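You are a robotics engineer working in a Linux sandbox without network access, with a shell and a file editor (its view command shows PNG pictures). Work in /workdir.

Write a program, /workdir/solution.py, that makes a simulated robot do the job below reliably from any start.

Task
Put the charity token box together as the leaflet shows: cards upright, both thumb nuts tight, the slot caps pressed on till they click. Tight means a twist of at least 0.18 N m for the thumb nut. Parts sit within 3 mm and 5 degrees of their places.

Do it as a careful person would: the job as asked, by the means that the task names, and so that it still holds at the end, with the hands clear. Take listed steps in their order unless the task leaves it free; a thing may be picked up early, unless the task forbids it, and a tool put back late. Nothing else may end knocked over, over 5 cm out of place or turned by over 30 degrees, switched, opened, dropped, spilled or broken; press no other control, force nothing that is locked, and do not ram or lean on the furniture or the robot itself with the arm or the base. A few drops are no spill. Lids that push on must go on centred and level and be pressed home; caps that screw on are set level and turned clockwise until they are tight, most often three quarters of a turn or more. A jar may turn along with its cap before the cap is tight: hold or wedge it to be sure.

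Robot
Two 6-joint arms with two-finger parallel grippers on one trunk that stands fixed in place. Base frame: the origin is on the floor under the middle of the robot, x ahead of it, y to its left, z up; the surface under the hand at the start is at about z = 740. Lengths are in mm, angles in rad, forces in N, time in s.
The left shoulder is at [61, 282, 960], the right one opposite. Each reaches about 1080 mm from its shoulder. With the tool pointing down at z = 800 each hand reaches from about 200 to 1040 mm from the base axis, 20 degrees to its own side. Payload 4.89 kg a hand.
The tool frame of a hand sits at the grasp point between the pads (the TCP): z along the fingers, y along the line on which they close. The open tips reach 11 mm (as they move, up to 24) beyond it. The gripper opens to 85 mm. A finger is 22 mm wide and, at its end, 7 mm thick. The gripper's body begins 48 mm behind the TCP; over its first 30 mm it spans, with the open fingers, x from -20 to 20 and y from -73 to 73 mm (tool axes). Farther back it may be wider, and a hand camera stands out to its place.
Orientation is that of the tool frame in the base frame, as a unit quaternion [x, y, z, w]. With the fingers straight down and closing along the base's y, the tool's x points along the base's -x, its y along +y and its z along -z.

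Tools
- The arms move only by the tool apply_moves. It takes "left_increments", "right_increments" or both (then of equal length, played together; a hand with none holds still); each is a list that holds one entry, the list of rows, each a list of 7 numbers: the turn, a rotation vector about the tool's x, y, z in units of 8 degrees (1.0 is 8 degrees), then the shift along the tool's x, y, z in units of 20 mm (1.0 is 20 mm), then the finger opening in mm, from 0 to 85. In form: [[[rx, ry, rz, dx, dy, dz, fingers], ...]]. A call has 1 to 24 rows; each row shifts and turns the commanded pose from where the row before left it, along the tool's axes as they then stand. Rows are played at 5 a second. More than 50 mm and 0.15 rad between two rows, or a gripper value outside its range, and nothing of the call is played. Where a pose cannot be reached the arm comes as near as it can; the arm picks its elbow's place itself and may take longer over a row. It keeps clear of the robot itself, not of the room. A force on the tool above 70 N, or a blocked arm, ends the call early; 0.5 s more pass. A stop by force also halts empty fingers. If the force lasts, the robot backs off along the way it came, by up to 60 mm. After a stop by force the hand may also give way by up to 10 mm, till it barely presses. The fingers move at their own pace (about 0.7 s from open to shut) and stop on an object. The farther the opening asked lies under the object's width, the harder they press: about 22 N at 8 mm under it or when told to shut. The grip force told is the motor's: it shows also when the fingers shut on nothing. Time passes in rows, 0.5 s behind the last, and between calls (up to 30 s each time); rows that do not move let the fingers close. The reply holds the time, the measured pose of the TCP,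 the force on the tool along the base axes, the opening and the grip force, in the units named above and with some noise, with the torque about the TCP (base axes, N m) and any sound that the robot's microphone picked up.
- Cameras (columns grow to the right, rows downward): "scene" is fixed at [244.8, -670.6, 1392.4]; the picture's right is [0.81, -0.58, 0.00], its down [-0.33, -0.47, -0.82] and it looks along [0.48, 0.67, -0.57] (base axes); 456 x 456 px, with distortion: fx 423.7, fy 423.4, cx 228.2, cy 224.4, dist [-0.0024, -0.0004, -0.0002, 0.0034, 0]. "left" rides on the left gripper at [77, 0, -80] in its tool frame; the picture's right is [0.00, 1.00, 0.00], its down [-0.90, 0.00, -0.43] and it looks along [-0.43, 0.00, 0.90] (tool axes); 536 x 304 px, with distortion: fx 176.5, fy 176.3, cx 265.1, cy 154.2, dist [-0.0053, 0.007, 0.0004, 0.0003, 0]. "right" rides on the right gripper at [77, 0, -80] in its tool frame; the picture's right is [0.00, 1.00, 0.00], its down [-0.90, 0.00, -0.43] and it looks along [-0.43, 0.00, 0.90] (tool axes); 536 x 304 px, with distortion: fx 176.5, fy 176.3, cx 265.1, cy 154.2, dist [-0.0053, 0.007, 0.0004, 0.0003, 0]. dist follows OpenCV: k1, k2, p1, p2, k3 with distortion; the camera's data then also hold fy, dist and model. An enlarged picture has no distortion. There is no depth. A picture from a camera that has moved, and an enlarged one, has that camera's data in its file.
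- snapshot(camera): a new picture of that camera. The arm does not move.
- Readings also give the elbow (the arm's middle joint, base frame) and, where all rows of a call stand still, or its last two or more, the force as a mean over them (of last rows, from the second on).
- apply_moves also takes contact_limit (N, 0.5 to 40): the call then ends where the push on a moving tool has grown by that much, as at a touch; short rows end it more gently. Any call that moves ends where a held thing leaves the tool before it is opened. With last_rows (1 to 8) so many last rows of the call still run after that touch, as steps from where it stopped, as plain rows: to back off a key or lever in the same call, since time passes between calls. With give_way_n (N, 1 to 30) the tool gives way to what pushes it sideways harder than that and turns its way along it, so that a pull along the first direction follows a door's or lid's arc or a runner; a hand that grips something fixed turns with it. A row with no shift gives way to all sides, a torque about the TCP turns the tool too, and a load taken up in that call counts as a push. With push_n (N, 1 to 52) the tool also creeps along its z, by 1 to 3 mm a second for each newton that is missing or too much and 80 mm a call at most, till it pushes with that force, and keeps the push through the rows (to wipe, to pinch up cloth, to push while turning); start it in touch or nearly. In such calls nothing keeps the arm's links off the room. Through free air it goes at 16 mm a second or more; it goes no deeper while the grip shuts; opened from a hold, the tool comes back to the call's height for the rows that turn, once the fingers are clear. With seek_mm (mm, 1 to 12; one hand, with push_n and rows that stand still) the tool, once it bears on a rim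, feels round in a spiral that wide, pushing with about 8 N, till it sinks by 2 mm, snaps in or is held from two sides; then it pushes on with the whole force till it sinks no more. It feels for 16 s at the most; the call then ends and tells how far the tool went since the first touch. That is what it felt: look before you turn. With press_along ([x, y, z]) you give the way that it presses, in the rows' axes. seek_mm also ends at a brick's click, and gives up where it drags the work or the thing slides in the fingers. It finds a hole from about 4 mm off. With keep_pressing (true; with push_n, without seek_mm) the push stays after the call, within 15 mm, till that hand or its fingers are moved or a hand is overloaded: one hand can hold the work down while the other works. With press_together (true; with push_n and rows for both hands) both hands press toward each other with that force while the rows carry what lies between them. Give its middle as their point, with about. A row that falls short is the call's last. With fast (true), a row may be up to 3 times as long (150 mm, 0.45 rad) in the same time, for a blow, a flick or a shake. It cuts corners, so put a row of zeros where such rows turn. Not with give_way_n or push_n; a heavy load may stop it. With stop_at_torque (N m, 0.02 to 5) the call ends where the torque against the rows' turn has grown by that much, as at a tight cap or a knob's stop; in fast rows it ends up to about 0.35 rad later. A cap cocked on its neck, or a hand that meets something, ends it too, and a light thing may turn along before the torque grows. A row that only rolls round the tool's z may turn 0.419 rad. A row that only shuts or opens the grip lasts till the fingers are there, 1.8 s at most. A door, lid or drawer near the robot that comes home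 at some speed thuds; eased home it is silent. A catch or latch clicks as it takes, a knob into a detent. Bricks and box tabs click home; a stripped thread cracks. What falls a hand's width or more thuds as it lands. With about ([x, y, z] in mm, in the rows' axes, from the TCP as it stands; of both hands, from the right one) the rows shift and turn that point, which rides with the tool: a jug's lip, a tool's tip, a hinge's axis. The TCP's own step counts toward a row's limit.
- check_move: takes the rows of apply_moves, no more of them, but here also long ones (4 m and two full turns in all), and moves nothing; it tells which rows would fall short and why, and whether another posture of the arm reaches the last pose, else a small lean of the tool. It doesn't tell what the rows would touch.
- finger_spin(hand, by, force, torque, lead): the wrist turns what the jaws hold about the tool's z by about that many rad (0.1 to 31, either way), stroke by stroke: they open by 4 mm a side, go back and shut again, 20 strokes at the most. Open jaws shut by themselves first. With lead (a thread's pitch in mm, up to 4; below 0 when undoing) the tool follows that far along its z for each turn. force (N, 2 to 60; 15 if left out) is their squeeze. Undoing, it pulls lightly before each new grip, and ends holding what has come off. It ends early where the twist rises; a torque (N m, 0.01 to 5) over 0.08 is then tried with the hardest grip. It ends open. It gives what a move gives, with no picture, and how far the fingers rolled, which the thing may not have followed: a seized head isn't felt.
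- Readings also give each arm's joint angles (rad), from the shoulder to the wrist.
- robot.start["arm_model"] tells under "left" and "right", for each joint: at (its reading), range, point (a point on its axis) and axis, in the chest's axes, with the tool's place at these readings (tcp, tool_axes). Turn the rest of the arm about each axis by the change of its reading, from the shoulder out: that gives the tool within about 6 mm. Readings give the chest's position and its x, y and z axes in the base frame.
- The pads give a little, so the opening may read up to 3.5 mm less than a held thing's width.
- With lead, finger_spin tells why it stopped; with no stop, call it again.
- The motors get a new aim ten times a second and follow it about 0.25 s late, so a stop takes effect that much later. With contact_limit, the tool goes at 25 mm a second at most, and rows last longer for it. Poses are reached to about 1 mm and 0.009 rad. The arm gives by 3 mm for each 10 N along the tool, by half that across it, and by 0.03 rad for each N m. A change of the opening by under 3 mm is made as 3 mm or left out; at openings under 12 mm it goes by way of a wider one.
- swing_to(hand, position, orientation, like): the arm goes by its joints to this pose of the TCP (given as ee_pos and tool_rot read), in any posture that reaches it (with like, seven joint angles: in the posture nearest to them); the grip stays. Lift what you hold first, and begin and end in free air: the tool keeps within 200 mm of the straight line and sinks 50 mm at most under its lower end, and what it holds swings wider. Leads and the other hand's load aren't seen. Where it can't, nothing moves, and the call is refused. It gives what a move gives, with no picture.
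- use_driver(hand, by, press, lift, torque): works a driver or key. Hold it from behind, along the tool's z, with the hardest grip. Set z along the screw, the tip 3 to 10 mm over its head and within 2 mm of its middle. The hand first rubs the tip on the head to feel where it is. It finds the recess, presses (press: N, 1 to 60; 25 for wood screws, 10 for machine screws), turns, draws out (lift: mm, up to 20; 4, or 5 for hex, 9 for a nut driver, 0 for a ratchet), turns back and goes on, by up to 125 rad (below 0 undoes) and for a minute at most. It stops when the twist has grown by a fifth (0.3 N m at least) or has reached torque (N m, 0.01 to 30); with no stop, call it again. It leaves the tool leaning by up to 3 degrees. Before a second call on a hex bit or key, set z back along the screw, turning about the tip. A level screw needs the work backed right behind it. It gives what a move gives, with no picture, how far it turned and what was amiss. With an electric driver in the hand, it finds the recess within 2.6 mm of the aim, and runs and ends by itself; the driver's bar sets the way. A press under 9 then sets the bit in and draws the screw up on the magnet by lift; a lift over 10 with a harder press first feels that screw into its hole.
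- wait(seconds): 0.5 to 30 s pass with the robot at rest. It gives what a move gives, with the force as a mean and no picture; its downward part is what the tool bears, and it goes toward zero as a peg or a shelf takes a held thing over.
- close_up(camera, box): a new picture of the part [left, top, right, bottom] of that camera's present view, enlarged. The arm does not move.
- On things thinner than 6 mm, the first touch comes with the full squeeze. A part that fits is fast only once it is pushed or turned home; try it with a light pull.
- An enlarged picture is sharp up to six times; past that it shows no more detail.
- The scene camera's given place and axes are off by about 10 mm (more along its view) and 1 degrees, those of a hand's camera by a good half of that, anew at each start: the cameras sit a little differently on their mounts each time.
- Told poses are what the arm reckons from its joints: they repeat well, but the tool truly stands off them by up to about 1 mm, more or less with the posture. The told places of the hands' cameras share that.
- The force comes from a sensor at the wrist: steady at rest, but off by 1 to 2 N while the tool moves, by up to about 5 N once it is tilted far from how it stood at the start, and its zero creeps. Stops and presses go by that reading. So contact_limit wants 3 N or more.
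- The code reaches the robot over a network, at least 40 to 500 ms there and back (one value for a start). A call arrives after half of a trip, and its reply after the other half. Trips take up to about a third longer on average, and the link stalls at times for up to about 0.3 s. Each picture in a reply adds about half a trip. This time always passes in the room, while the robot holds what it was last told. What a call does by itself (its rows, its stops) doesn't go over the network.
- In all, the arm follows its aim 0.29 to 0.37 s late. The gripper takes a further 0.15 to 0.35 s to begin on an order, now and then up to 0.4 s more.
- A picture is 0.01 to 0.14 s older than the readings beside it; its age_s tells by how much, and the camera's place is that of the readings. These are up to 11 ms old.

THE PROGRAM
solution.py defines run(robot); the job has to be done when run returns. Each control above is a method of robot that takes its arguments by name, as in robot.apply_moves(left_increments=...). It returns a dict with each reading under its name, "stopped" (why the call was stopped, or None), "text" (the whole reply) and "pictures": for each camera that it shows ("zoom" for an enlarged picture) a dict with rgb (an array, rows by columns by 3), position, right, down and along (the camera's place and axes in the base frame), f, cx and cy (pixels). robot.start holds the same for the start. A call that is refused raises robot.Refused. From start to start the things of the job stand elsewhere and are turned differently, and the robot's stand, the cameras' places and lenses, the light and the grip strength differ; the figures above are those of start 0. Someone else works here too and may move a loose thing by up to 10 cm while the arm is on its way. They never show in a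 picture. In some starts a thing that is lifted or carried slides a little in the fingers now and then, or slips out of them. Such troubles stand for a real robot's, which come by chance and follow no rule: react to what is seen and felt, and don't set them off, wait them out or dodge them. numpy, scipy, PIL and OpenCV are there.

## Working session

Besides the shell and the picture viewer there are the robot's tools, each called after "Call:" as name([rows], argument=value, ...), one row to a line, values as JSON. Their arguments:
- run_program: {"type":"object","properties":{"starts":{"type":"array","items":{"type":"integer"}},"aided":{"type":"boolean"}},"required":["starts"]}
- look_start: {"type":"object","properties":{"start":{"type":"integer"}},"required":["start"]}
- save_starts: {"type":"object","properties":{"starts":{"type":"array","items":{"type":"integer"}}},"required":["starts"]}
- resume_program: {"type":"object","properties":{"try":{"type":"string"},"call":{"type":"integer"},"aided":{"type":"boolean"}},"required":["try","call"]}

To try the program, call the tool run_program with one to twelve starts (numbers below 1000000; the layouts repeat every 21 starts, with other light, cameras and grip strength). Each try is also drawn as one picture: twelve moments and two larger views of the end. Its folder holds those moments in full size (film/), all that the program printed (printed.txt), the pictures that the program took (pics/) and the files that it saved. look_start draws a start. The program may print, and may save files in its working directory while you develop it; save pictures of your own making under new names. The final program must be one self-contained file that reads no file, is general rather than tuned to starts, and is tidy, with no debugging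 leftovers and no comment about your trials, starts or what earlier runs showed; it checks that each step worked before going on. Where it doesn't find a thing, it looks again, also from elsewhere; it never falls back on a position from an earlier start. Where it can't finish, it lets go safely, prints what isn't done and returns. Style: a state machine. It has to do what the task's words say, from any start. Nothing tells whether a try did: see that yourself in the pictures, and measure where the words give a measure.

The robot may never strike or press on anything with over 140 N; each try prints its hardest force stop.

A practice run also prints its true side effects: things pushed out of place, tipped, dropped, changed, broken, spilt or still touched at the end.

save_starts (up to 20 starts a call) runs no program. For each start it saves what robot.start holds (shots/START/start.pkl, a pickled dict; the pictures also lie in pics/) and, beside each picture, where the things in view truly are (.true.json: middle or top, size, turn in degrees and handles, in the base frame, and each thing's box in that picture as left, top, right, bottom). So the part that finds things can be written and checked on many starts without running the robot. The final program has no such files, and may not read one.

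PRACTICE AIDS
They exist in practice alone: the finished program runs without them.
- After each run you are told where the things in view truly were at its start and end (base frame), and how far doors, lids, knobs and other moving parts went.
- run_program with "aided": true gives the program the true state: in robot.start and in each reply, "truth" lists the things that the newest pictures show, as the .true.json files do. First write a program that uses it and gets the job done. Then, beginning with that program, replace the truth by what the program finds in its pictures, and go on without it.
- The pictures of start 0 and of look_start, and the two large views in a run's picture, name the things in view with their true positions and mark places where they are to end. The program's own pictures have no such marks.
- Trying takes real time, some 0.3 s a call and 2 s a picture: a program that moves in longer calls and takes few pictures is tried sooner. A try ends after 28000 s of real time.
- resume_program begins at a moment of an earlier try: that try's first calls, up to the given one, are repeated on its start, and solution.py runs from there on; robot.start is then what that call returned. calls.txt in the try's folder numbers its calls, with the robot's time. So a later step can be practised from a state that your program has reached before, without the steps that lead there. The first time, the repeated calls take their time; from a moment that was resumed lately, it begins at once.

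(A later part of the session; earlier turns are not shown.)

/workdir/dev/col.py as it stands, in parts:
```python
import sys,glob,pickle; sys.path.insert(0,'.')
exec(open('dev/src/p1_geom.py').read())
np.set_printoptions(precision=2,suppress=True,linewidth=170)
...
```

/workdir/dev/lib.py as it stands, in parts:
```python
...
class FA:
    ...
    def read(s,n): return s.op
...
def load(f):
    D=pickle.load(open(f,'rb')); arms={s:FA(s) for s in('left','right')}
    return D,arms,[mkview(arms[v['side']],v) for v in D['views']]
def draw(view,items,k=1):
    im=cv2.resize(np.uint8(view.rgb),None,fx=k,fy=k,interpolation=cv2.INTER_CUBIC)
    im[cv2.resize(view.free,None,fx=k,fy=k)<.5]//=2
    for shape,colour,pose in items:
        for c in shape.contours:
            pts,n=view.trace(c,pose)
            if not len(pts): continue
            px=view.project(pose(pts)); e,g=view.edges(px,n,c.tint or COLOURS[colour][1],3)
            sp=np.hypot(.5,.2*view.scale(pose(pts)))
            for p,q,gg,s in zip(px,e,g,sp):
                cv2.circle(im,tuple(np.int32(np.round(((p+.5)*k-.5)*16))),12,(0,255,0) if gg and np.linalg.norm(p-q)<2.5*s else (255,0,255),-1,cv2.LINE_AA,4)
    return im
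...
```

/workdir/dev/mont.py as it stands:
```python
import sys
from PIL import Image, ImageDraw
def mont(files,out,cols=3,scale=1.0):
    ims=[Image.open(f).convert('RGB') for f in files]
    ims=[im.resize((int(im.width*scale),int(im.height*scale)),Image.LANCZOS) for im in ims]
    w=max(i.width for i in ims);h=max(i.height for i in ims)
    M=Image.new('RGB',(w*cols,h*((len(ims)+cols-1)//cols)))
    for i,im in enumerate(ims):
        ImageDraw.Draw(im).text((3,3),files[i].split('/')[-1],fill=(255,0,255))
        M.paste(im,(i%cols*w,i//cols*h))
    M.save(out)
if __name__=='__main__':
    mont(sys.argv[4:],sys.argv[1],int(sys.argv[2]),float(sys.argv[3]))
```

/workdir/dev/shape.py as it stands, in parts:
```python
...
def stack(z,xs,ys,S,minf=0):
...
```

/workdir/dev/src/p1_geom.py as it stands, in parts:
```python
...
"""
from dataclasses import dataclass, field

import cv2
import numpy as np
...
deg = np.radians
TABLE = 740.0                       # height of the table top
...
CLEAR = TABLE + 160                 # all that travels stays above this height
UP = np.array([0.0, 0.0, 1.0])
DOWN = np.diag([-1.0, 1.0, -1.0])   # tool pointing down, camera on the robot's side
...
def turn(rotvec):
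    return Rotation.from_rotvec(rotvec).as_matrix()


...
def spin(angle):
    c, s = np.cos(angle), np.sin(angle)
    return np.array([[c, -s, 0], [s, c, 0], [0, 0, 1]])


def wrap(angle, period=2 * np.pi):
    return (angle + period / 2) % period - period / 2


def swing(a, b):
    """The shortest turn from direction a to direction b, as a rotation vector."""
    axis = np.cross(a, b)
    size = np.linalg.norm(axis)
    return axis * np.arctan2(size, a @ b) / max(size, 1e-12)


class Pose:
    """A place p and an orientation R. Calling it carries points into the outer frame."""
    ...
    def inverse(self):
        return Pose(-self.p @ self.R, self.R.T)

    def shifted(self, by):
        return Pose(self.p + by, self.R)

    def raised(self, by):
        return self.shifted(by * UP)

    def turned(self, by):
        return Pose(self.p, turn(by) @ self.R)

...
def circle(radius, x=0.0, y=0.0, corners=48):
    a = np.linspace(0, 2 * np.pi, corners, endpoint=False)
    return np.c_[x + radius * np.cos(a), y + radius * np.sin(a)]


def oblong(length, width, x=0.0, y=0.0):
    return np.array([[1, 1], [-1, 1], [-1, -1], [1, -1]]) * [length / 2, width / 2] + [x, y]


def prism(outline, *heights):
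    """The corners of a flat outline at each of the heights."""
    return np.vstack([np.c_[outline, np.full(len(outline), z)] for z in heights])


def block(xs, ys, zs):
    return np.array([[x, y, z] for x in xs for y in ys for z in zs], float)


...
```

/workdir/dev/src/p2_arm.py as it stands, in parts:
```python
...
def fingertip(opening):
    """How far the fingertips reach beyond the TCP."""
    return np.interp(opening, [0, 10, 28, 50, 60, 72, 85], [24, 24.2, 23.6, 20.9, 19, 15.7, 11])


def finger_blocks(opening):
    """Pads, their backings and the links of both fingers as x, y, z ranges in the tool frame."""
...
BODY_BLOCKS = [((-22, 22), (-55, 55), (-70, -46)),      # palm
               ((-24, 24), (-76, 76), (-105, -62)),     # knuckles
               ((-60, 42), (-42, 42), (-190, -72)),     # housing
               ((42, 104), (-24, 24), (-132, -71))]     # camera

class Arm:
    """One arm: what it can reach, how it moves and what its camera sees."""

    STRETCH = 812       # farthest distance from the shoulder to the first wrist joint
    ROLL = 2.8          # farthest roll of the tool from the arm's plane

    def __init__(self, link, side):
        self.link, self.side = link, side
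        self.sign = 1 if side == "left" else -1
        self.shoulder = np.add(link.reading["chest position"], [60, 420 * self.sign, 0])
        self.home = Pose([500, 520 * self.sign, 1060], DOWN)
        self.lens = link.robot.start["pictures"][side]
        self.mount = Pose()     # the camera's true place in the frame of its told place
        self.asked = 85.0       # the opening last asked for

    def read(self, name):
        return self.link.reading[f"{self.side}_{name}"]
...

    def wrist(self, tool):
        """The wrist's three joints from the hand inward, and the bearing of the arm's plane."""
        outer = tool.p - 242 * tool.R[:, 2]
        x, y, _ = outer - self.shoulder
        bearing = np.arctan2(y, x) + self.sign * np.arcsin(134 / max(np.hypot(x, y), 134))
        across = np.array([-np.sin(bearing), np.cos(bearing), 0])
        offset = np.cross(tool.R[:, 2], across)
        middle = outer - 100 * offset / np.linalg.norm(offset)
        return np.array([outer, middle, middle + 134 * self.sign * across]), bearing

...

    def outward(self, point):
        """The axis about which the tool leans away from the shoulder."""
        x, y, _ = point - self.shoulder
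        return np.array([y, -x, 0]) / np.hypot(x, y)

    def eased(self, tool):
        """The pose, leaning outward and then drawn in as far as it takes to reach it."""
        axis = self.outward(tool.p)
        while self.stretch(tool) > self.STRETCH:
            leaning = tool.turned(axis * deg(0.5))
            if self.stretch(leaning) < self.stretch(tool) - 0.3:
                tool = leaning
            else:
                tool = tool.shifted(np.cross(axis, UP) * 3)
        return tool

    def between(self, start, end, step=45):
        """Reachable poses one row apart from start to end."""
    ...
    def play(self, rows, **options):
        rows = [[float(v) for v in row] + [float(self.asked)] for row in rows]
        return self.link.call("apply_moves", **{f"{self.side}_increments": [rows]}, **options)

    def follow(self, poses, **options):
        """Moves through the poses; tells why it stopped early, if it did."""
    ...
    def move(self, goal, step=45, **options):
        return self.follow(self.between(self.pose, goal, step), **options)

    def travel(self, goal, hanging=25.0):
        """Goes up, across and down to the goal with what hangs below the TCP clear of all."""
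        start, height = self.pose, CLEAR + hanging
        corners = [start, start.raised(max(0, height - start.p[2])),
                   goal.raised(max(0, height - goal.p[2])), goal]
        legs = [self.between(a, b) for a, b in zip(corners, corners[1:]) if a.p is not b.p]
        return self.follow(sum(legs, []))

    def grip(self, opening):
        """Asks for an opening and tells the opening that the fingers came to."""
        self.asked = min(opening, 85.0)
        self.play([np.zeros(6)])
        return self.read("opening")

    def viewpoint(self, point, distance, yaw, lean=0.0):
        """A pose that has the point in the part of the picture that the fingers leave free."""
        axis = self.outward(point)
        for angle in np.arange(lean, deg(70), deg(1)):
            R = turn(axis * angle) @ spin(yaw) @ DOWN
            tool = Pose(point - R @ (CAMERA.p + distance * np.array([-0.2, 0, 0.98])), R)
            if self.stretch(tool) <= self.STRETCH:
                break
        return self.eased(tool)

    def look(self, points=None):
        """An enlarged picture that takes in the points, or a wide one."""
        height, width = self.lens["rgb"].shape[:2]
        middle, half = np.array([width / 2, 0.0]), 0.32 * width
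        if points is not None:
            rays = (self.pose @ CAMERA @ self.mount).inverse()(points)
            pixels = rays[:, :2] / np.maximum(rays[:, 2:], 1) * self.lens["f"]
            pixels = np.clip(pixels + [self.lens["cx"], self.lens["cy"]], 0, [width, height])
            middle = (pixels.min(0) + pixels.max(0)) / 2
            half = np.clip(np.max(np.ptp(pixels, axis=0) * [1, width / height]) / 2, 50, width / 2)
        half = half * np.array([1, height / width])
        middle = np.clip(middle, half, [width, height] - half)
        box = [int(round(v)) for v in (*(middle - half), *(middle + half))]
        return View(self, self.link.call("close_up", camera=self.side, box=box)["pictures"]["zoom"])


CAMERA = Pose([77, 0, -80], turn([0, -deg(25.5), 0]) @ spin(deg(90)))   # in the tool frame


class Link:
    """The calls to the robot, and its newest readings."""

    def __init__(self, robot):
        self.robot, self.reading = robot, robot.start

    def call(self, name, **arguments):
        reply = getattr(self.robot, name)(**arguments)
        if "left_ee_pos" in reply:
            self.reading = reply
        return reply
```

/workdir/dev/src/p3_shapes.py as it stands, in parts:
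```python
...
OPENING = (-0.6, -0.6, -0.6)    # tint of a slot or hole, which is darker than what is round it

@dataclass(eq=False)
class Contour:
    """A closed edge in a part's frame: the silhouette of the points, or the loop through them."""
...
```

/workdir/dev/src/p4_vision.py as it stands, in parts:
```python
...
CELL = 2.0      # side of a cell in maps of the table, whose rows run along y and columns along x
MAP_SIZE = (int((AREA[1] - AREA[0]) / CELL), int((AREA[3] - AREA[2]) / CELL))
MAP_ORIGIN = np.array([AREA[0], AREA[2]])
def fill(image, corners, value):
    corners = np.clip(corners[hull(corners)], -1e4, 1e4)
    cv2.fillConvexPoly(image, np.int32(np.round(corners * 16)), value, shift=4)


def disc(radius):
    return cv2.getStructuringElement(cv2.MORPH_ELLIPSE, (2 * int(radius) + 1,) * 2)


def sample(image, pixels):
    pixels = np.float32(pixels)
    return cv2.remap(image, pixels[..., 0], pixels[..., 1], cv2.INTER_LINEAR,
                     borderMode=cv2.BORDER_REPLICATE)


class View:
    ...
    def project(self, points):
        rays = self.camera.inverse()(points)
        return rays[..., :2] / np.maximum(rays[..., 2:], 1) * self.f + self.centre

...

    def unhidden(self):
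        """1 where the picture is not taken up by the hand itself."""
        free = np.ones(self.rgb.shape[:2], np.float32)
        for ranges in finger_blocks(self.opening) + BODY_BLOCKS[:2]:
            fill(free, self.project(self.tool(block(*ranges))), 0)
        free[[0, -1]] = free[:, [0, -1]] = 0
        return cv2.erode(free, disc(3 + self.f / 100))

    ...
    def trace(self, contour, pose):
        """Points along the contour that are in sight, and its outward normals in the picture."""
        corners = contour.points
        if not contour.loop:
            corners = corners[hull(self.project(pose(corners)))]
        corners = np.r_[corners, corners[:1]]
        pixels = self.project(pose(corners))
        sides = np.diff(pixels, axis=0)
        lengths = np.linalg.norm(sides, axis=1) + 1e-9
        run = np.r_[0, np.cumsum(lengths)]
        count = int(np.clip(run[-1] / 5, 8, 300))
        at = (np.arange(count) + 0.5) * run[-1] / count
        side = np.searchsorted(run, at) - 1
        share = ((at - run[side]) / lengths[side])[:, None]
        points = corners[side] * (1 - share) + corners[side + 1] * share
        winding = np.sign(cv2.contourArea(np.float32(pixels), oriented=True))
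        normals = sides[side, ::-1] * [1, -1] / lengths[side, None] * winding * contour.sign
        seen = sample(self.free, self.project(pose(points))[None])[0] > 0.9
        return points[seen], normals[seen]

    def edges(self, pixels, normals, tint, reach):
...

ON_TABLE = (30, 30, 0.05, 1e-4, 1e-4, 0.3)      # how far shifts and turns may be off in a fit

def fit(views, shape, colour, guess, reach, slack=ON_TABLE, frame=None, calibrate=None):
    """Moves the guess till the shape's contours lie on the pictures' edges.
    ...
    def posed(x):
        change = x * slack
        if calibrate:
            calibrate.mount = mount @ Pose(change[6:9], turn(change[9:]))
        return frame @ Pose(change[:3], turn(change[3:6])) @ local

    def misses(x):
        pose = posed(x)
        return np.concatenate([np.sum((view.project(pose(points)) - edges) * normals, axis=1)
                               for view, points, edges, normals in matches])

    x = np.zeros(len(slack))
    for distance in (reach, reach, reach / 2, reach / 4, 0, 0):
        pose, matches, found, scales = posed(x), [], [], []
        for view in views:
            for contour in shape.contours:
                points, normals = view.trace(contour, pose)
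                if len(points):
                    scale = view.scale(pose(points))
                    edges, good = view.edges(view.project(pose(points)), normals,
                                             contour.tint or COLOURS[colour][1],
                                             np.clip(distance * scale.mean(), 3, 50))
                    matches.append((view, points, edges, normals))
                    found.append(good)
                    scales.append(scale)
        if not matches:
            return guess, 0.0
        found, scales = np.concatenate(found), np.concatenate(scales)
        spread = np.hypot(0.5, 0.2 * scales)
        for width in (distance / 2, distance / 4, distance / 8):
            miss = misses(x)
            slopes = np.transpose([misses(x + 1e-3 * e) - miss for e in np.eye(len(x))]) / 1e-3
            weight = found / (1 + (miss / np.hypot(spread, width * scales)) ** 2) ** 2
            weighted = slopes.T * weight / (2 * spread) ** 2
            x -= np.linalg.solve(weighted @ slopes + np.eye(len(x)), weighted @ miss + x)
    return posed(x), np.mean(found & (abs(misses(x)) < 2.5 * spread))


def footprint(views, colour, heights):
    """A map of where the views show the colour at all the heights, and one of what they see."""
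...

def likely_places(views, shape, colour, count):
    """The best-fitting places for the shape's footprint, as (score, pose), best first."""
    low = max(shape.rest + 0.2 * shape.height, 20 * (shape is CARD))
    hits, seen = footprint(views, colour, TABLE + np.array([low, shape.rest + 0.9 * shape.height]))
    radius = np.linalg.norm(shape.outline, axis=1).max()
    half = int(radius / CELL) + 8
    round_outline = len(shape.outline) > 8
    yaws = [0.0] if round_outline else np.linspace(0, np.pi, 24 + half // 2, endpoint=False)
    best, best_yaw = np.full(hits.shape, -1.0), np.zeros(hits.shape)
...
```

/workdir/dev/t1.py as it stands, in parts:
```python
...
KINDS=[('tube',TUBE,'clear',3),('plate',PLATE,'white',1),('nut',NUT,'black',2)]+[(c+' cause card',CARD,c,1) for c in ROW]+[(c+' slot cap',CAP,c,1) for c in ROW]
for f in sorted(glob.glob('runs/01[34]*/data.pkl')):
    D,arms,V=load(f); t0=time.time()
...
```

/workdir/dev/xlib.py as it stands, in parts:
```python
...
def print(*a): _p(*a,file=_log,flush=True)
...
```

```bash
cd /workdir/dev/src; python3 - <<'E'
import re
s=open('p2_arm.py').read()
a=s.index('    def wrist(self, tool):'); b=s.index('    def outward(self, point):')
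s=s[:a]+'''    def posture(self, p, R):
        """For tool poses: the wrist's three joints from the hand inward, and the tool's roll."""
        outer = p - 242 * R[..., 2]
        x, y, _ = np.moveaxis(outer - self.shoulder, -1, 0)
        bearing = np.arctan2(y, x) + self.sign * np.arcsin(134 / np.maximum(np.hypot(x, y), 134))
        across = np.stack([-np.sin(bearing), np.cos(bearing), 0 * bearing], axis=-1)
        ahead = np.cross(R[..., 2], across)
        ahead /= np.linalg.norm(ahead, axis=-1, keepdims=True)
        middle = outer - 100 * ahead
        roll = np.arctan2(-np.sum(R[..., 1] * ahead, -1), -np.sum(R[..., 0] * ahead, -1))
        return (outer, middle, middle + 134 * self.sign * across), roll

    def stretch(self, p, R):
        return np.linalg.norm(self.posture(p, R)[0][2] - self.shoulder, axis=-1)

    def bearing(self, point):
        """The yaw at which the tool is not rolled when it points down at the point."""
        return -self.posture(point, DOWN)[1]

    def angles(self, tool):
        """The tool's yaw, counted the way the wrist can get there, and its lean as a turn."""
        lean = swing(-UP, tool.R[:, 2])
        about = self.bearing(tool.p) + self.posture(tool.p, tool.R)[1]
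        return about + wrap(Pose(R=turn(-lean) @ tool.R @ DOWN).yaw - about), lean

'''+s[b:]
s=s.replace('''        while self.stretch(tool) > self.STRETCH:
            leaning = tool.turned(axis * deg(0.5))
            if self.stretch(leaning) < self.stretch(tool) - 0.3:''','''        while (stretch := self.stretch(tool.p, tool.R)) > self.STRETCH:
            leaning = tool.turned(axis * deg(0.5))
            if self.stretch(leaning.p, leaning.R) < stretch - 0.3:''')
a=s.index('    def viewpoint('); b=s.index('    def look(')
s=s[:a]+'''    def viewpoint(self, point, distance, roll=0.0, lean=0.0):
        """A pose that has the point in the part of the picture that the fingers leave free."""
        axis, yaw = self.outward(point), self.bearing(point) + np.clip(roll, -2.6, 2.6)
        for angle in np.arange(lean, deg(60), deg(1)):
            R = turn(axis * angle) @ spin(yaw) @ DOWN
            tool = Pose(point - R @ (CAMERA.p + distance * np.array([-0.2, 0, 0.98])), R)
            if self.stretch(tool.p, tool.R) <= self.STRETCH:
                break
        return self.eased(tool)

'''+s[b:]
s=s.replace('''    def travel(self, goal, hanging=25.0):
        """Goes up, across and down to the goal with what hangs below the TCP clear of all."""
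        start, height = self.pose, CLEAR + hanging
        corners = [start, start.raised(max(0, height - start.p[2])),
                   goal.raised(max(0, height - goal.p[2])), goal]
        legs = [self.between(a, b) for a, b in zip(corners, corners[1:]) if a.p is not b.p]
        return self.follow(sum(legs, []))
''','''    def aloft(self, tool):
        """The pose, raised till the hand and what it holds are clear of all on the table."""
        lowest = self.eased(tool)(np.r_[hand_points(0.0), self.load])[:, 2].min()
        return tool.raised(max(0.0, CLEAR - lowest))

    def travel(self, goal):
        """Goes up, across and down to the goal."""
        corners = [self.pose, self.aloft(self.pose), self.aloft(goal), goal]
        return self.follow([pose for a, b in zip(corners, corners[1:])
                            for pose in self.between(a, b)])
''')
s=s.replace('''        self.asked = 85.0       # the opening last asked for
''','''        self.asked = 85.0       # the opening last asked for
        self.load = NOTHING     # corners of what it holds, in the tool frame
''')
s=s.replace('''

class Arm:''','''NOTHING = np.empty((0, 3))
CAMERA = Pose([77, 0, -80], turn([0, -deg(25.5), 0]) @ spin(deg(90)))   # in the tool frame


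@cache
def hand_points(opening):
    """Points all through the hand, in the tool frame."""
    return np.vstack([block(*(np.linspace(a, b, int(abs(b - a) / spacing) + 2) for a, b in ranges))
                      for blocks, spacing in ((finger_blocks(opening), 9), (BODY_BLOCKS, 17))
                      for ranges in blocks])


class Arm:''')
s=s.replace('''CAMERA = Pose([77, 0, -80], turn([0, -deg(25.5), 0]) @ spin(deg(90)))   # in the tool frame


class Link''','class Link')
s=s.replace('''        self.robot, self.reading = robot, robot.start
''','''        self.robot, self.reading = robot, robot.start
        self.heard = []
''').replace('''            self.reading = reply
''','''            self.reading = reply
        if reply.get("heard"):
            self.heard.append(str(reply["heard"]))
''')
open('p2_arm.py','w').write(s)
s=open('p1_geom.py').read()
s=s.replace('from dataclasses import dataclass, field\n','from dataclasses import dataclass\nfrom functools import cache\n')
open('p1_geom.py','w').write(s)

s=open('p3_shapes.py').read()
a=s.index('@dataclass(eq=False)\nclass Shape')
s=s[:a]+'''@dataclass(frozen=True)
class Hold:
    """A way to take a part between the jaws."""
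    width: float
    depth: float            # height on the part down to which the fingers go
    yaws: int               # at how many yaws round the part it is the same
    offset: float = 0.0     # along the part's x
    yaw: float = 0.0        # 0: the jaws close along the part's y


@dataclass(eq=False)
class Shape:
    """A kind of part. Its frame has the origin in the middle of its underside."""
    outline: np.ndarray
    height: float
    contours: list
    holds: tuple = ()
    round: bool = False     # else it is the same only after half a turn
    lean: float = 0.0       # how far the tool may lean when it sets the part in
    entry: float = 0.0      # height over its seat at which it can first touch
    rest: float = 0.0       # height over the table at which it waits

    @property
    def corners(self):
        return prism(self.outline, 0, self.height)


ROW = {"blue": -68.0, "yellow": 0.0, "red": 68.0}   # places along the base, as on the leaflet
STUDS = {"left": -135.0, "right": 135.0}
TUBE_LINE, CARD_LINE = 18.0, -44.0                  # places across the base
FLOOR, RIM, SHOULDER, STUD_TIP = 17.8, 27.5, 116.0, 139.0       # heights on the base

PLATE_OUTLINE = np.array([[149, 14], [106, 30.5], [-106, 30.5], [-149, 14],
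                          [-149, -14], [-106, -30.5], [106, -30.5], [149, -14]])

BASE = Shape(oblong(300, 120), FLOOR, [Contour(prism(oblong(300, 120), 3, 16.4))])
RACK = Shape(oblong(40, 116), 16, [Contour(prism(oblong(40, 116), 1, 16))])
CARD = Shape(oblong(50, 4), 50, [Contour(prism(oblong(50, 4), 0, 50))],
             holds=(Hold(4, 24, 2),), lean=deg(45), entry=9, rest=5)
TUBE = Shape(circle(25), 102.6, [Contour(prism(circle(25), 0, 102.6))],
             holds=(Hold(50, 70, 24),), round=True, lean=deg(16), entry=10)
PLATE = Shape(PLATE_OUTLINE, 12,
              [Contour(prism(PLATE_OUTLINE, 12), loop=True)]
              + [Contour(prism(circle(radius, x), 12), loop=True, sign=-1)
                 for radius, places in ((26.1, ROW), (3.6, STUDS)) for x in places.values()],
              holds=(Hold(61, 2.8, 2), Hold(20, 2.8, 2, 34, np.pi / 2),
                     Hold(20, 2.8, 2, -34, np.pi / 2)),
              lean=deg(21), entry=STUD_TIP - SHOULDER)
NUT = Shape(circle(13.9), 17,
            [Contour(np.r_[prism(circle(13.6), 6, 16), prism(circle(13.2), 17)]),
             Contour(prism(circle(3.25), 17), loop=True, tint=OPENING)],
            holds=(Hold(27.5, 4.5, 24), Hold(27.5, 2.8, 24)), round=True, entry=11)
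CAP = Shape(circle(28.5), 19,
            [Contour(np.r_[prism(circle(28.5), 8, 18), prism(circle(27.7), 19)]),
             Contour(prism(oblong(31.5, 3.6), 19), loop=True, tint=OPENING)],
            holds=(Hold(57, 8.5, 24), Hold(57, 3, 24)), lean=deg(16), entry=5.5)


@dataclass(eq=False)
class Part:
    shape: Shape
    colour: str
    pose: Pose = None       # where it was last seen


@dataclass(eq=False)
class Place:
    """Where a part belongs."""
    name: str
    shape: Shape
    colour: str
    seat: Pose              # in the frame of the box's base
    part: Part = None
    done: bool = False
    tries: int = 0


def leaflet():
    """The places in the order in which they are filled."""
    top = SHOULDER + PLATE.height
    return ([Place(f"{colour} card", CARD, colour, Pose([x, CARD_LINE, FLOOR]))
             for colour, x in ROW.items()]
            + [Place(f"tube behind the {colour} card", TUBE, "clear", Pose([x, TUBE_LINE, FLOOR]))
               for colour, x in reversed(ROW.items())]
            + [Place("top plate", PLATE, "white", Pose([0, TUBE_LINE, SHOULDER]))]
            + [Place(f"{side} thumb nut", NUT, "black", Pose([x, TUBE_LINE, top]))
               for side, x in STUDS.items()]
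            + [Place(f"{colour} cap", CAP, colour, Pose([x, TUBE_LINE, top - CAP.entry]))
               for colour, x in ROW.items()])

'''
open('p3_shapes.py','w').write(s)

s=open('p4_vision.py').read()
a=s.index('def likely_places')
s=s[:a]+'''def likely_places(views, shape, colour, count=6):
    """The places on the table where the colour best fills the shape's outline, best first."""
    low = max(shape.rest + 0.2 * shape.height, 20 * (shape is CARD))
    hits, seen = footprint(views, colour, TABLE + np.array([low, shape.rest + 0.9 * shape.height]))
    radius = np.linalg.norm(shape.outline, axis=1).max()
    half = int(radius / CELL) + 8
    on_table = cv2.blur(footprint(views, "table", [TABLE])[0], (2 * half + 21,) * 2) > 0.15
    left, top, width, height = cv2.boundingRect(np.uint8(on_table & (hits > 0.3)))
    if not width:
        return []
    corner = np.maximum([left - 8, top - 8], 0)
    crop = np.s_[corner[1]:top + height + 8, corner[0]:left + width + 8]
    hits, seen, on_table = hits[crop], seen[crop], on_table[crop]
    yaws = [0.0] if len(shape.outline) > 8 else np.linspace(0, np.pi, 30, endpoint=False)
    best, best_yaw = np.zeros(hits.shape), np.zeros(hits.shape)
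    for yaw in yaws:
        inside = np.zeros((2 * half + 1,) * 2, np.uint8)
        fill(inside, shape.outline @ spin(yaw)[:2, :2].T / CELL + half, 1)
        around = cv2.dilate(inside, disc(6)) - cv2.dilate(inside, disc(2))
        means = []
        for stencil in (np.float32(inside), np.float32(around)):
            total, sight = (cv2.filter2D(image, -1, stencil / stencil.sum(),
                                         borderType=cv2.BORDER_CONSTANT) for image in (hits, seen))
            means.append(total / np.maximum(sight, 0.7))
        score = (means[0] - means[1]) * on_table
        best_yaw[score > best] = yaw
        best = np.maximum(best, score)
    places = []
    while len(places) < count and best.max() > 0.15:
        row, column = np.unravel_index(np.argmax(best), best.shape)
        middle = MAP_ORIGIN + CELL * (corner + [column, row])
        places.append(Pose([*middle, TABLE + shape.rest], spin(best_yaw[row, column])))
        cv2.circle(best, (int(column), int(row)), int(min(1.2 * radius, 50) / CELL), 0, -1)
    return places


def darkest(views, points, poses):
    """Of the poses, the one that puts the points on the darkest pixels."""
    def brightness(pose):
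        spots = [view.project(pose(points))[None] for view in views]
        weights = np.concatenate([sample(v.free, s)[0] for v, s in zip(views, spots)])
        values = np.concatenate([sample(v.rgb, s)[0].max(1) for v, s in zip(views, spots)])
        return (weights @ values + 255) / (weights.sum() + 1)
    return min(poses, key=brightness)


def oriented(views, shape, pose):
    """The pose, turned so that the shape's slots lie where the pictures show them."""
    if shape is CAP:
        slot, turns = block(np.linspace(-14, 14, 15), [0], [CAP.height]), range(0, 180, 4)
    elif shape is BASE:
        slot = block(np.add.outer([*ROW.values()], range(-20, 21, 4)).ravel(), [CARD_LINE], [RIM - 2])
        turns = (0, 180)
    else:
        return pose
    return darkest(views, slot, [pose @ Pose(R=spin(deg(angle))) for angle in turns])


def find(views, shape, colour):
    """All the poses at which the views show such a part standing on the table, surest first."""
    found = []
    for guess in likely_places(views, shape, colour):
        pose, _ = fit(views, shape, colour, guess, 10)
        found.append(fit(views, shape, colour, oriented(views, shape, pose), 3))
    return [pose for pose, support in sorted(found, key=lambda f: -f[1]) if support >= SURE]

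'''
s=s.replace('''ON_TABLE = (30''','''SURE = 0.5                                      # share of matching contour that confirms a fit
ON_TABLE = (30''')
s=s.replace('''        return points[seen], normals[seen]
''','''        return points[seen], normals[seen], count
''').replace('''        """Points along the contour that are in sight, and its outward normals in the picture."""''','''        """The contour's points in sight, their outward normals and how many points it has."""''')
s=s.replace('''        pose, matches, found, scales = posed(x), [], [], []
        for view in views:
            for contour in shape.contours:
                points, normals = view.trace(contour, pose)
                if len(points):
''','''        pose, matches, found, scales, whole = posed(x), [], [], [], 0
        for view in views:
            traces = [view.trace(contour, pose) for contour in shape.contours]
            if any(len(points) for points, _, _ in traces):
                whole += sum(count for _, _, count in traces)
            for contour, (points, normals, _) in zip(shape.contours, traces):
                if len(points):
''').replace('''    return posed(x), np.mean(found & (abs(misses(x)) < 2.5 * spread))''','''    return posed(x), np.sum(found & (abs(misses(x)) < 2.5 * spread)) / max(len(found), 0.3 * whole)''')
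open('p4_vision.py','w').write(s)
E
sed -i 's/pts,n=view.trace(c,pose)/pts,n,_=view.trace(c,pose)/' ../lib.py
cat > p5_plan.py <<'E'

# ---------------------------------------------------------------------------------- planning

LEANS = deg(np.arange(-45, 46, 5))      # of the tool about its closing axis
TAKE_GAP, LEAVE_GAP = 18.0, 10.0        # how much wider than the part the jaws open


def cells(points):
    """Row and column in the maps of the table for points."""
    index = np.int32(np.round((points[..., :2] - MAP_ORIGIN) / CELL))
    return np.clip(index[..., 1], 0, MAP_SIZE[1] - 1), np.clip(index[..., 0], 0, MAP_SIZE[0] - 1)


class Relief:
    """How high things stand on the table, and how near to them a hand would come."""

    MARGINS = ((14, 4.0), (8, 8.0), (4, 25.0), (2, np.inf))     # a gap, the cost of having less

    def __init__(self, ground, solids):
        self.heights = ground.copy()
        for corners in sorted(solids, key=lambda c: c[:, 2].max()):
            fill(self.heights, (corners[:, :2] - MAP_ORIGIN) / CELL, corners[:, 2].max())
        self.widened = [cv2.dilate(self.heights, disc(gap / CELL)) for gap, _ in self.MARGINS]
        self.for_wrist = cv2.dilate(self.heights, disc(46 / CELL)) + 48

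    def hand_cost(self, points):
        where = cells(points)
        return sum(np.where(np.any(points[..., 2] < heights[where] + 2, axis=-1), cost, 0)
                   for heights, (_, cost) in zip(self.widened, self.MARGINS))

    def wrist_cost(self, joints, shoulder):
        chain = [*joints, joints[2] + 0.3 * (shoulder - joints[2])]
        points = np.stack([a + t * (b - a) for a, b in zip(chain, chain[1:])
                           for t in np.linspace(0, 1, 7)], axis=-2)
        gap = np.min(points[..., 2] - self.for_wrist[cells(points)], axis=-1)
        return np.where(gap < 0, np.inf, np.maximum(20 - gap, 0) / 2)


@cache
def grips(shape, hold):
    """Tool poses in the part's frame by lean and yaw, and what each lean costs."""
    poses, costs = [], []
    for lean in LEANS:
        tip = hold.depth + 11 * abs(np.sin(lean))
        covered = min(shape.height - tip, 35 * np.cos(lean))
        R = turn([0, -lean, 0]) @ DOWN
        tool = Pose([covered / 2 * np.tan(lean), 0, tip] - fingertip(hold.width) * R[:, 2], R)
        poses.append([Pose(R=spin(2 * np.pi * k / hold.yaws))
                      @ Pose([hold.offset, 0, 0], spin(hold.yaw)) @ tool for k in range(hold.yaws)])
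        costs.append(abs(np.degrees(lean)) + 3 * max(0, 10 - covered) + abs(hold.offset))
    return poses, np.array(costs)[:, None]


def grip_costs(arm, shape, hold, pose, relief, gap, lift):
    """What it costs the arm to have each of the grips on the part there; inf where it can't."""
    poses = grips(shape, hold)[0]
    p = pose(np.array([[grip.p for grip in row] for row in poses]))
    R = pose.R @ np.array([[grip.R for grip in row] for row in poses])
    stretch = np.maximum(arm.stretch(p, R), arm.stretch(p + lift * UP, R))
    joints, roll = arm.posture(p, R)
    costs = (np.maximum(stretch - arm.STRETCH + 12, 0) / 3 + stretch / 200 + abs(roll)
             + relief.wrist_cost(joints, arm.shoulder))
    costs[(stretch > arm.STRETCH) | (abs(roll) > arm.ROLL)] = np.inf
    able = np.isfinite(costs)
    fingers = hand_points(hold.width)
    hand = np.r_[hand_points(hold.width + gap), fingers[fingers[:, 2] > 0]]
    costs[able] += relief.hand_cost(hand @ R[able].transpose(0, 2, 1) + p[able][:, None])
    return costs


@dataclass
class Plan:
    cost: float
    arm: Arm
    part: Part
    hold: Hold
    grip: Pose      # the tool in the part's frame
    turn: Pose      # the part in the frame of its goal, by its symmetry
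    goal: Pose
    place: Place = None     # none where the part only goes to a free spot


class Planner:
    """Chooses the arm and the grip that take a part from where it is to a goal."""

    def __init__(self, arms, relief, part, pose=None):
        self.relief, self.part, shape = relief, part, part.shape
        self.picks = {(arm, hold): grips(shape, hold)[1]
                      + grip_costs(arm, shape, hold, pose or part.pose, relief, TAKE_GAP, 12)
                      for arm in arms for hold in shape.holds}
        self.picks = {way: costs for way, costs in self.picks.items() if np.isfinite(costs).any()}

    def towards(self, goal, place=None):
        shape, best = self.part.shape, None
        for (arm, hold), pick in self.picks.items():
            lift = shape.entry + 12 if place else 12
            leave = grip_costs(arm, shape, hold, goal, self.relief, LEAVE_GAP, lift)
            if place:
                leave[abs(LEANS) > shape.lean] = np.inf
            for k in range(0, hold.yaws, 1 if shape.round or not place else hold.yaws // 2):
                total = pick + np.roll(leave, -k, axis=1)
                lean, yaw = np.unravel_index(np.argmin(total), total.shape)
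                if total[lean, yaw] < (best.cost if best else np.inf):
                    best = Plan(total[lean, yaw], arm, self.part, hold,
                                grips(shape, hold)[0][lean][yaw],
                                Pose(R=spin(2 * np.pi * k / hold.yaws)), goal, place)
        return best


def free_spots(shape, relief, table):
    """Poses on bare table with room for the part, the roomiest and nearest first."""
    room = CELL * ndimage.distance_transform_edt(table & (relief.heights <= TABLE))
    rim = np.vstack([np.linspace(a, b, 12 if shape is PLATE else 1)
                     for a, b in zip(shape.outline, np.roll(shape.outline, 1, axis=0))])
    spots = []
    for middle in block(range(600, 900, 20), range(-440, 560, 20), [TABLE]):
        for yaw in deg(np.arange(0, 180, 30 if shape is PLATE else 180)):
            pose = Pose(middle, spin(yaw))
            gap = room[cells(pose(prism(np.r_[rim, rim / 2], 0)))].min()
            if gap >= 22:
                distance = np.hypot(middle[0] - 600, 0.6 * middle[1])
                spots.append((distance - 4 * min(gap, 60), pose))
    return [pose for _, pose in sorted(spots, key=lambda spot: spot[0])]

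E
cat > p6_job.py <<'E'

# ------------------------------------------------------------------------------------ the job

IN_HAND = (3.0, 0.7, 3.0, 0.01, 0.08, 0.02)     # how far a held part may be off, in tool axes
NEARBY = (3.0, 3.0, 3.0, 0.05, 0.05, 0.05)
TIGHTEN_TO = 0.3                                # N m; the job asks for 0.18 at least


class Trouble(Exception):
    """The job can't be finished."""


class Job:
    """The state machine: each state is a method that returns the next state."""

    def __init__(self, robot):
        self.link = Link(robot)
        self.arms = [Arm(self.link, side) for side in ("left", "right")]
        self.places = leaflet()
        self.parts = [Part(place.shape, place.colour) for place in self.places]
        self.base, self.rack = Part(BASE, "green"), Part(RACK, "black")
        self.views = []         # the newest pictures of the whole table
        self.table = None       # map of the table top
        self.ground = None      # map of the heights of what is not a known part
        self.plan = None
        self.held = None        # the part of the plan in the tool frame, while it is held

    def run(self):
        state = self.survey
        while state:
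            state = state()

    # ---- what is known

    def loose(self):
        placed = [place.part for place in self.places]
        return [part for part in self.parts if part not in placed]

    def seat(self, place):
        return self.base.pose @ place.seat

    def relief(self, without=None, finished=False):
        solids = [part.pose(part.shape.corners) for part in self.loose() + [self.rack]
                  if part.pose and part is not without]
        solids += [self.seat(place)(place.shape.corners) for place in self.places
                   if place.part or (finished and place.shape is not CAP)]
        solids.append(self.base.pose(prism(BASE.outline, RIM)))
        solids += [self.base.pose(prism(circle(7, x, TUBE_LINE), STUD_TIP)) for x in STUDS.values()]
        return Relief(self.ground, solids)

    def notice(self, views, parts):
        """Brings the parts' poses up to date from the views and returns the parts seen."""
        seen, missed = [], []
        for part in parts:
            if part.pose and not any(view.shows(part.pose.p) for view in views):
                continue
            pose, support = part.pose and fit(views, part.shape, part.colour, part.pose, 4) or (0, 0)
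            if support >= SURE:
                part.pose = pose
            (seen if support >= SURE else missed).append(part)
        for part in missed:
            others = [other.pose for other in self.loose()
                      if other.pose and other is not part and other.shape is part.shape]
            others += [self.seat(place) for place in self.places if place.part]
            for pose in find(views, part.shape, part.colour):
                if part is self.base or all(np.linalg.norm((pose.p - other.p)[:2]) > 25
                                            for other in others):
                    part.pose = pose
                    seen.append(part)
                    break
        return seen

    def chart(self):
        """Maps the table top, and the paper that stands on it, from the survey."""
        bare = np.uint8(footprint(self.views, "table", [TABLE])[0] > 0.6)
        _, labels, stats, _ = cv2.connectedComponentsWithStats(
            cv2.morphologyEx(bare, cv2.MORPH_OPEN, disc(4)))
        table = np.zeros_like(bare)
        fill(table, np.argwhere(labels == 1 + np.argmax(stats[1:, -1]))[:, ::-1], 1)
        paper = np.uint8(footprint(self.views, "white", [TABLE + 10])[0] > 0.6)
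        for part in self.parts:
            if part.pose and part.shape is PLATE:
                fill(paper, (part.pose(prism(oblong(340, 100), 0))[:, :2] - MAP_ORIGIN) / CELL, 0)
        paper = cv2.morphologyEx(cv2.morphologyEx(paper, cv2.MORPH_OPEN, disc(3)),
                                 cv2.MORPH_CLOSE, disc(25))
        self.table, self.ground = table > 0, TABLE + 130 * np.float32(paper)

    # ---- moving

    def use(self, arm):
        """Sends the other arm out of the way."""
        for other in self.arms:
            if other is not arm and np.linalg.norm(other.pose.p - other.home.p) > 30:
                other.travel(other.home)
        return arm

    def view_from(self, arm, point, distance, roll=0.0, lean=0.0, takes_in=None):
        self.use(arm).travel(arm.aloft(arm.viewpoint(point, distance, roll, lean)))
        return arm.look(takes_in)

    def close_view(self, pose, margin=12.0):
        """A picture of the plan's part at that pose."""
        corners = self.plan.part.shape.corners
        grown = corners + margin * np.sign(corners - corners.mean(0))
        return self.plan.arm.look(pose(grown))

    # ---- states

    def survey(self):
        """Takes pictures of the whole table."""
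        self.views = []
        for arm in self.arms:
            self.use(arm).asked = 85.0
            for x, y, lean in ((730, 430, 0), (900, 430, 10), (900, 140, 10), (730, 140, 0)):
                arm.travel(Pose([x, 40 + y * arm.sign, 1050], turn([0, -deg(lean), 0]) @ DOWN))
                self.views.append(arm.look())
        return self.take_stock if self.base.pose else self.calibrate

    def calibrate(self):
        """Finds the box's base and fits each camera's mount to views of it from all round."""
        guesses = likely_places(self.views, BASE, "green", 1)
        if not guesses:
            raise Trouble("the box's base is not to be seen")
        pose = guesses[0]
        for arm in reversed(self.arms):
            views = [view for view in self.views if view.arm is arm]
            for roll, distance, lean in ((-135, 300, 0), (-80, 380, 0), (-30, 280, 0),
                                         (30, 310, 25), (80, 380, 0), (135, 300, 0)):
                views.append(self.view_from(arm, pose.p, distance, deg(roll), deg(lean),
                                            pose(prism(oblong(350, 170), 10))))
            for reach in (20, 8):
                pose, support = fit(views, BASE, "green", Pose([*pose.p[:2], TABLE], pose.R), reach,
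                                    (30, 30, 0.3, 1e-4, 1e-4, 0.3), calibrate=arm)
            if support < 0.7:
                raise Trouble("the cameras can't be calibrated on the box's base")
        self.base.pose = oriented(views, BASE, Pose([*pose.p[:2], TABLE], pose.R))
        return self.take_stock

    def take_stock(self):
        """Finds all that is loose in the survey."""
        things = [self.base, self.rack] + self.loose()
        seen = self.notice(self.views, things)
        for part in self.loose():
            if part not in seen:
                part.pose = None
        self.chart()
        return self.choose

    def choose(self):
        """Plans the next move."""
        place = next((place for place in self.places if not place.done), None)
        if not place:
            return self.finish
        place.tries += 1
        if place.tries > 10:
            raise Trouble(f"the {place.name} does not go in")
        self.plan = self.plan_ahead(place) or self.plan_for(place)
        return self.locate if self.plan else self.survey

    def plan_for(self, place, parts=None):
        """The cheapest way to fill the place, by way of a free spot if there is no other."""
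        planners = [Planner(self.arms, self.relief(part), part) for part in parts or self.loose()
                    if part.pose and (part.shape, part.colour) == (place.shape, place.colour)]
        plans = [planner.towards(self.seat(place), place) for planner in planners]
        if not any(plans) and place.shape is not CARD:
            plans = [self.plan_relay(planner, place) for planner in planners]
        return min(filter(None, plans), key=lambda plan: plan.cost, default=None)

    def plan_relay(self, planner, place):
        part, tried = planner.part, []
        for spot in free_spots(part.shape, planner.relief, self.table) if planner.picks else []:
            if any(np.linalg.norm(spot.p - other.p) + 60 * abs(spot.yaw - other.yaw) < 45
                   for other in tried):
                continue
            tried.append(spot)
            plan = planner.towards(spot)
            if plan and Planner(self.arms, planner.relief, part, spot).towards(self.seat(place), place):
                return plan
            if len(tried) > 60:
                break
        return None

    def plan_ahead(self, current):
        """A plan to fetch a nut or cap that the finished box would be in the way of."""
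        if current.shape is not TUBE:
            return None
        for place in self.places:
            for part in self.loose():
                if (place.shape in (NUT, CAP) and part.pose
                        and (part.shape, part.colour) == (place.shape, place.colour)
                        and not Planner(self.arms, self.relief(part, finished=True), part).picks):
                    plan = self.plan_relay(Planner(self.arms, self.relief(part), part), place)
                    if plan:
                        return plan
        return None

    def locate(self):
        """Looks at the part and its neighbours from above, and plans anew if any has moved."""
        arm, part = self.plan.arm, self.plan.part
        before = {other: other.pose for other in [self.rack] + self.loose() if other.pose}
        tool = part.pose @ self.plan.grip
        arm.asked = 85.0
        view = self.view_from(arm, part.pose.p, 340, arm.posture(tool.p, tool.R)[1])
        if part not in self.notice([view], list(before)):
            return self.search
        moved = any(np.linalg.norm(other.pose.p - pose.p) > 5 for other, pose in before.items())
        return self.choose if moved else self.pick

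    def search(self):
        """Looks for the part from several sides of where it was, then all over the table."""
        arm, part = self.plan.arm, self.plan.part
        arm.asked = 85.0
        views = [self.view_from(arm, part.pose.p, 400, deg(roll)) for roll in (-80, 0, 80)]
        return self.choose if part in self.notice(views, [self.rack] + self.loose()) else self.survey

    def pick(self):
        """Measures the part from close by, takes it and checks its width."""
        plan = self.plan
        arm, part, width = plan.arm, plan.part, plan.hold.width
        arm.asked = width + TAKE_GAP
        over = max(40, part.shape.height - plan.hold.depth + 15)
        arm.travel((part.pose @ plan.grip).raised(over))
        pose, support = fit([self.close_view(part.pose)], part.shape, part.colour, part.pose, 5)
        if support < SURE:
            return self.search
        part.pose = pose
        tool = pose @ plan.grip
        arm.move(tool.raised(over - 10))
        if arm.move(tool, step=5, contact_limit=6) or abs(arm.grip(max(width - 12, 0)) - width) > 3:
            arm.grip(width + TAKE_GAP)
            return self.search
        self.held = arm.pose.inverse() @ pose
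        arm.load = self.held(part.shape.corners)
        return self.carry if plan.place else self.set_down

    def holding(self):
        return abs(self.plan.arm.read("opening") - self.plan.hold.width) <= 3

    def measure_held(self):
        """Updates how the part sits in the fingers; returns the picture, or None if it is gone."""
        arm, part = self.plan.arm, self.plan.part
        if not self.holding():
            return None
        tool = arm.pose
        view = self.close_view(tool @ self.held, 20)
        pose, support = fit([view], part.shape, part.colour, tool @ self.held, 5, IN_HAND,
                            tool @ Pose([0, 0, 10]))
        if support >= 0.35:
            self.held = tool.inverse() @ pose
        return view

    def tool_for(self, goal):
        """The tool's pose that brings the held part to the goal."""
        pose = goal @ self.plan.turn
        tool = pose @ self.held.inverse()
        if self.plan.part.shape.round:
            planned = pose @ self.plan.grip
            tool = Pose(pose.p, spin(wrap(planned.yaw - tool.yaw))) @ tool.shifted(-pose.p)
        return tool

    def dropped(self):
        """The part has left the fingers."""
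        arm, part = self.plan.arm, self.plan.part
        part.pose = Pose([*arm.pose(self.held.p)[:2], TABLE + part.shape.rest])
        self.held, arm.load = None, NOTHING
        return self.search

    def let_go(self):
        arm = self.plan.arm
        self.plan.part.pose = arm.pose @ self.held
        arm.grip(self.plan.hold.width + LEAVE_GAP)
        self.held, arm.load = None, NOTHING

    def set_down(self):
        """Stands the part on its free spot."""
        arm = self.plan.arm
        arm.travel(self.tool_for(self.plan.goal).raised(25))
        if not self.measure_held():
            return self.dropped
        tool = self.tool_for(self.plan.goal)
        arm.move(tool.raised(10))
        arm.move(tool.raised(-6), step=2, contact_limit=4)
        self.let_go()
        self.plan.part.pose = Pose([*self.plan.part.pose.p[:2], TABLE], spin(self.plan.part.pose.yaw))
        return self.choose

    def measure_box(self, view, reach, slack):
        """Updates the box's pose by its base or, once that is on, by its top plate."""
        top = next(place for place in self.places if place.shape is PLATE)
        shape, colour, seat = (PLATE, "white", top.seat) if top.done else (BASE, "green", Pose())
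        pose, support = fit([view], shape, colour, self.base.pose @ seat, reach,
                            (slack, slack, 0.05, 1e-4, 1e-4, slack / 150))
        if support >= 0.4:
            self.base.pose = pose @ seat.inverse()
        return support >= 0.4

    def carry(self):
        """Brings the part to the box, measures the box and lines the part up over its place."""
        arm, place = self.plan.arm, self.plan.place
        tool = self.tool_for(self.seat(place))
        aim = self.base.pose([0, -175 if place.shape is PLATE else 0, 10])
        view = self.view_from(arm, aim, 350, arm.posture(tool.p, tool.R)[1],
                              takes_in=self.base.pose(prism(oblong(340, 160), 0, SHOULDER)))
        if not self.holding():
            return self.dropped
        if not self.measure_box(view, 8, 10):
            raise Trouble("the box is not where it was")
        arm.travel(self.tool_for(self.seat(place)).raised(place.shape.entry + 16))
        return self.insert

    def insert(self):
        """Lowers the part into its place under a force limit and checks how deep it went."""
        arm, place = self.plan.arm, self.plan.place
        view = self.measure_held()
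        if not view:
            return self.dropped
        if place.shape is not PLATE:
            self.measure_box(view, 2, 0.7)
        tool, entry = self.tool_for(self.seat(place)), place.shape.entry
        for gap in (8, 3):
            arm.move(tool.raised(entry + gap), step=4)
        arm.move(tool.raised(-3), step=2, contact_limit=5)
        short = arm.pose.p[2] - tool.p[2]
        if short > (9.5 if place.shape is NUT else 2.8):
            arm.move(tool.raised(entry + 12))
            place.tries += 1
            if place.tries > 10:
                raise Trouble(f"the {place.name} does not go in")
            return self.insert
        place.part = self.plan.part
        if place.shape is NUT:
            return self.tighten
        self.let_go()
        return self.check

    def tighten(self):
        """Runs the nut down its stud till the twist says that it is tight."""
        arm = self.plan.arm
        for _ in range(6):
            reply = self.link.call("finger_spin", hand=arm.side, by=25, force=15,
                                   torque=TIGHTEN_TO, lead=1.0)
            if "torque asked for" in reply["text"]:
                break
        self.held, arm.load, arm.asked = None, NOTHING, 45.0
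        return self.check

    def check(self):
        """Looks whether the part sits in its place."""
        arm, place, part = self.plan.arm, self.plan.place, self.plan.part
        arm.move(arm.pose.raised(max(40, part.shape.height - self.plan.hold.depth + 15)))
        arm.grip(85)
        seat = self.seat(place)
        pose, support = fit([self.close_view(seat)], part.shape, part.colour, seat, 4, NEARBY)
        if place.shape is CAP:
            return self.press
        place.done = True
        return self.choose

    def press(self):
        """Pushes the cap home with the shut fingers, till it clicks."""
        arm, place = self.plan.arm, self.plan.place
        top = self.seat(place)([0, 0, CAP.height])
        R = arm.eased(Pose(top + 45 * UP, spin(arm.bearing(top)) @ DOWN)).R
        tool = Pose(top - fingertip(0) * R[:, 2], R)
        arm.grip(0)
        arm.travel(tool.raised(15))
        arm.move(tool.raised(-4), step=2, contact_limit=4)
        self.link.heard.clear()
        arm.play(np.zeros((5, 6)), push_n=48, press_along=[float(v) for v in -arm.pose.R[2]])
        arm.move(tool.raised(20))
        place.done = True
        return self.choose

    def finish(self):
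        self.use(None)


def run(robot):
    job = Job(robot)
    try:
        job.run()
    except Trouble as trouble:
        print("Not done:", trouble)
E
python3 - <<'E'
s=open('/workdir/dev/src/p4_vision.py').read()
s=s.replace('''    def unhidden(self):''','''    def shows(self, point):
        return sample(self.free, self.project(point)[None, None])[0, 0] > 0.9

    def unhidden(self):''')
open('/workdir/dev/src/p4_vision.py','w').write(s)
E
cd /workdir; cat > dev/t2.py <<'E'
"offline: detection on the stored surveys"
from lib import *
class FR:
    def __init__(s,start): s.start=start
for f in sorted(glob.glob('runs/01[34]*/data.pkl')):
    D,arms,V=load(f); t0=time.time()
    for s,(p,R) in pickle.load(open(f.replace('data','mount'),'rb')).items(): arms[s].mount=Pose(p,R)
    J=Job(FR(D['start'])); J.views=[v for v in V if v.tag=='survey']
    J.take_stock(); out=f"{f[5:16]} {time.time()-t0:.1f}s base {np.degrees(J.base.pose.yaw):.0f} rack {J.rack.pose and J.rack.pose.p[:2].round()} "
    for p in J.parts:
        if not p.pose: out+=' MISSING '+p.colour; continue
        t=min(D['truth'],key=lambda t:np.linalg.norm(p.pose.p[:2]-t['centre'][:2])+100*('rack' in t['name'])); out+=f" {np.linalg.norm(p.pose.p[:2]-t['centre'][:2]):.1f}"+(f"/{np.degrees(wrap(p.pose.yaw-deg(t['yaw']),np.pi)):.0f}" if not p.shape.round else '')
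    print(out)
    r=J.relief(); im=np.uint8(np.clip((r.heights-740)*1.3+60*J.table,0,255)); Image.fromarray(im).save(f'view/rel_{f[14:16].strip("/")}.png')
E
python3 dev/t2.py; python3 dev/mont.py view/a.png 8 0.8 view/rel_*.png
```

```text
013_start17 9.7s base -95 rack None  1.1/-0 0.4/-0 0.6/-0 1.1 1.0 1.3 1.5/0 0.1 0.9 1.0/1 0.8/-0 0.7/-1
013_start7/ 11.4s base -96 rack [ 826. -301.]  1.7/0 0.4/0 1.5/0 0.7 1.1 1.0 0.4/-0 1.1 1.1 2.2/1 0.9/0 0.8/-2
014_start25 9.6s base -89 rack [ 912. -317.]  0.5/-0 0.6/-0 0.4/1 0.7 0.4 0.2 0.7/0 0.5 0.4 0.4/0 1.2/1 0.7/0
014_start26 11.3s base -85 rack [858. -71.]  0.6/-0 1.4/-0 0.7/-1 0.6 0.8 0.7 0.7/0 0.8 0.7 1.0/-0 1.9/-1 1.3/-1
014_start29 10.2s base -93 rack [ 891. -199.]  1.2/-0 1.4/0 1.1/0 0.9 0.2 0.6 0.6/0 0.5 0.9 0.8/1 1.9/0 0.5/1
014_start33 11.2s base -97 rack [ 751. -255.]  0.6/-0 0.3/-1 0.4/-0 1.6 0.8 0.3 1.6/0 0.7 0.9 0.7/-1 0.3/0 0.6/0
014_start34 11.2s base -89 rack [ 890. -171.]  0.4/0 0.5/-1 0.2/1 0.3 0.4 MISSING clear 0.6/-0 0.8 0.6 0.3/-0 0.9/-1 0.3/-0
014_start40 10.6s base -95 rack [ 938. -193.]  0.3/-1 1.2/-0 1.3/-0 0.2 0.9 0.5 1.0/0 0.2 0.2 0.2/0 0.4/-1 0.3/-1
```

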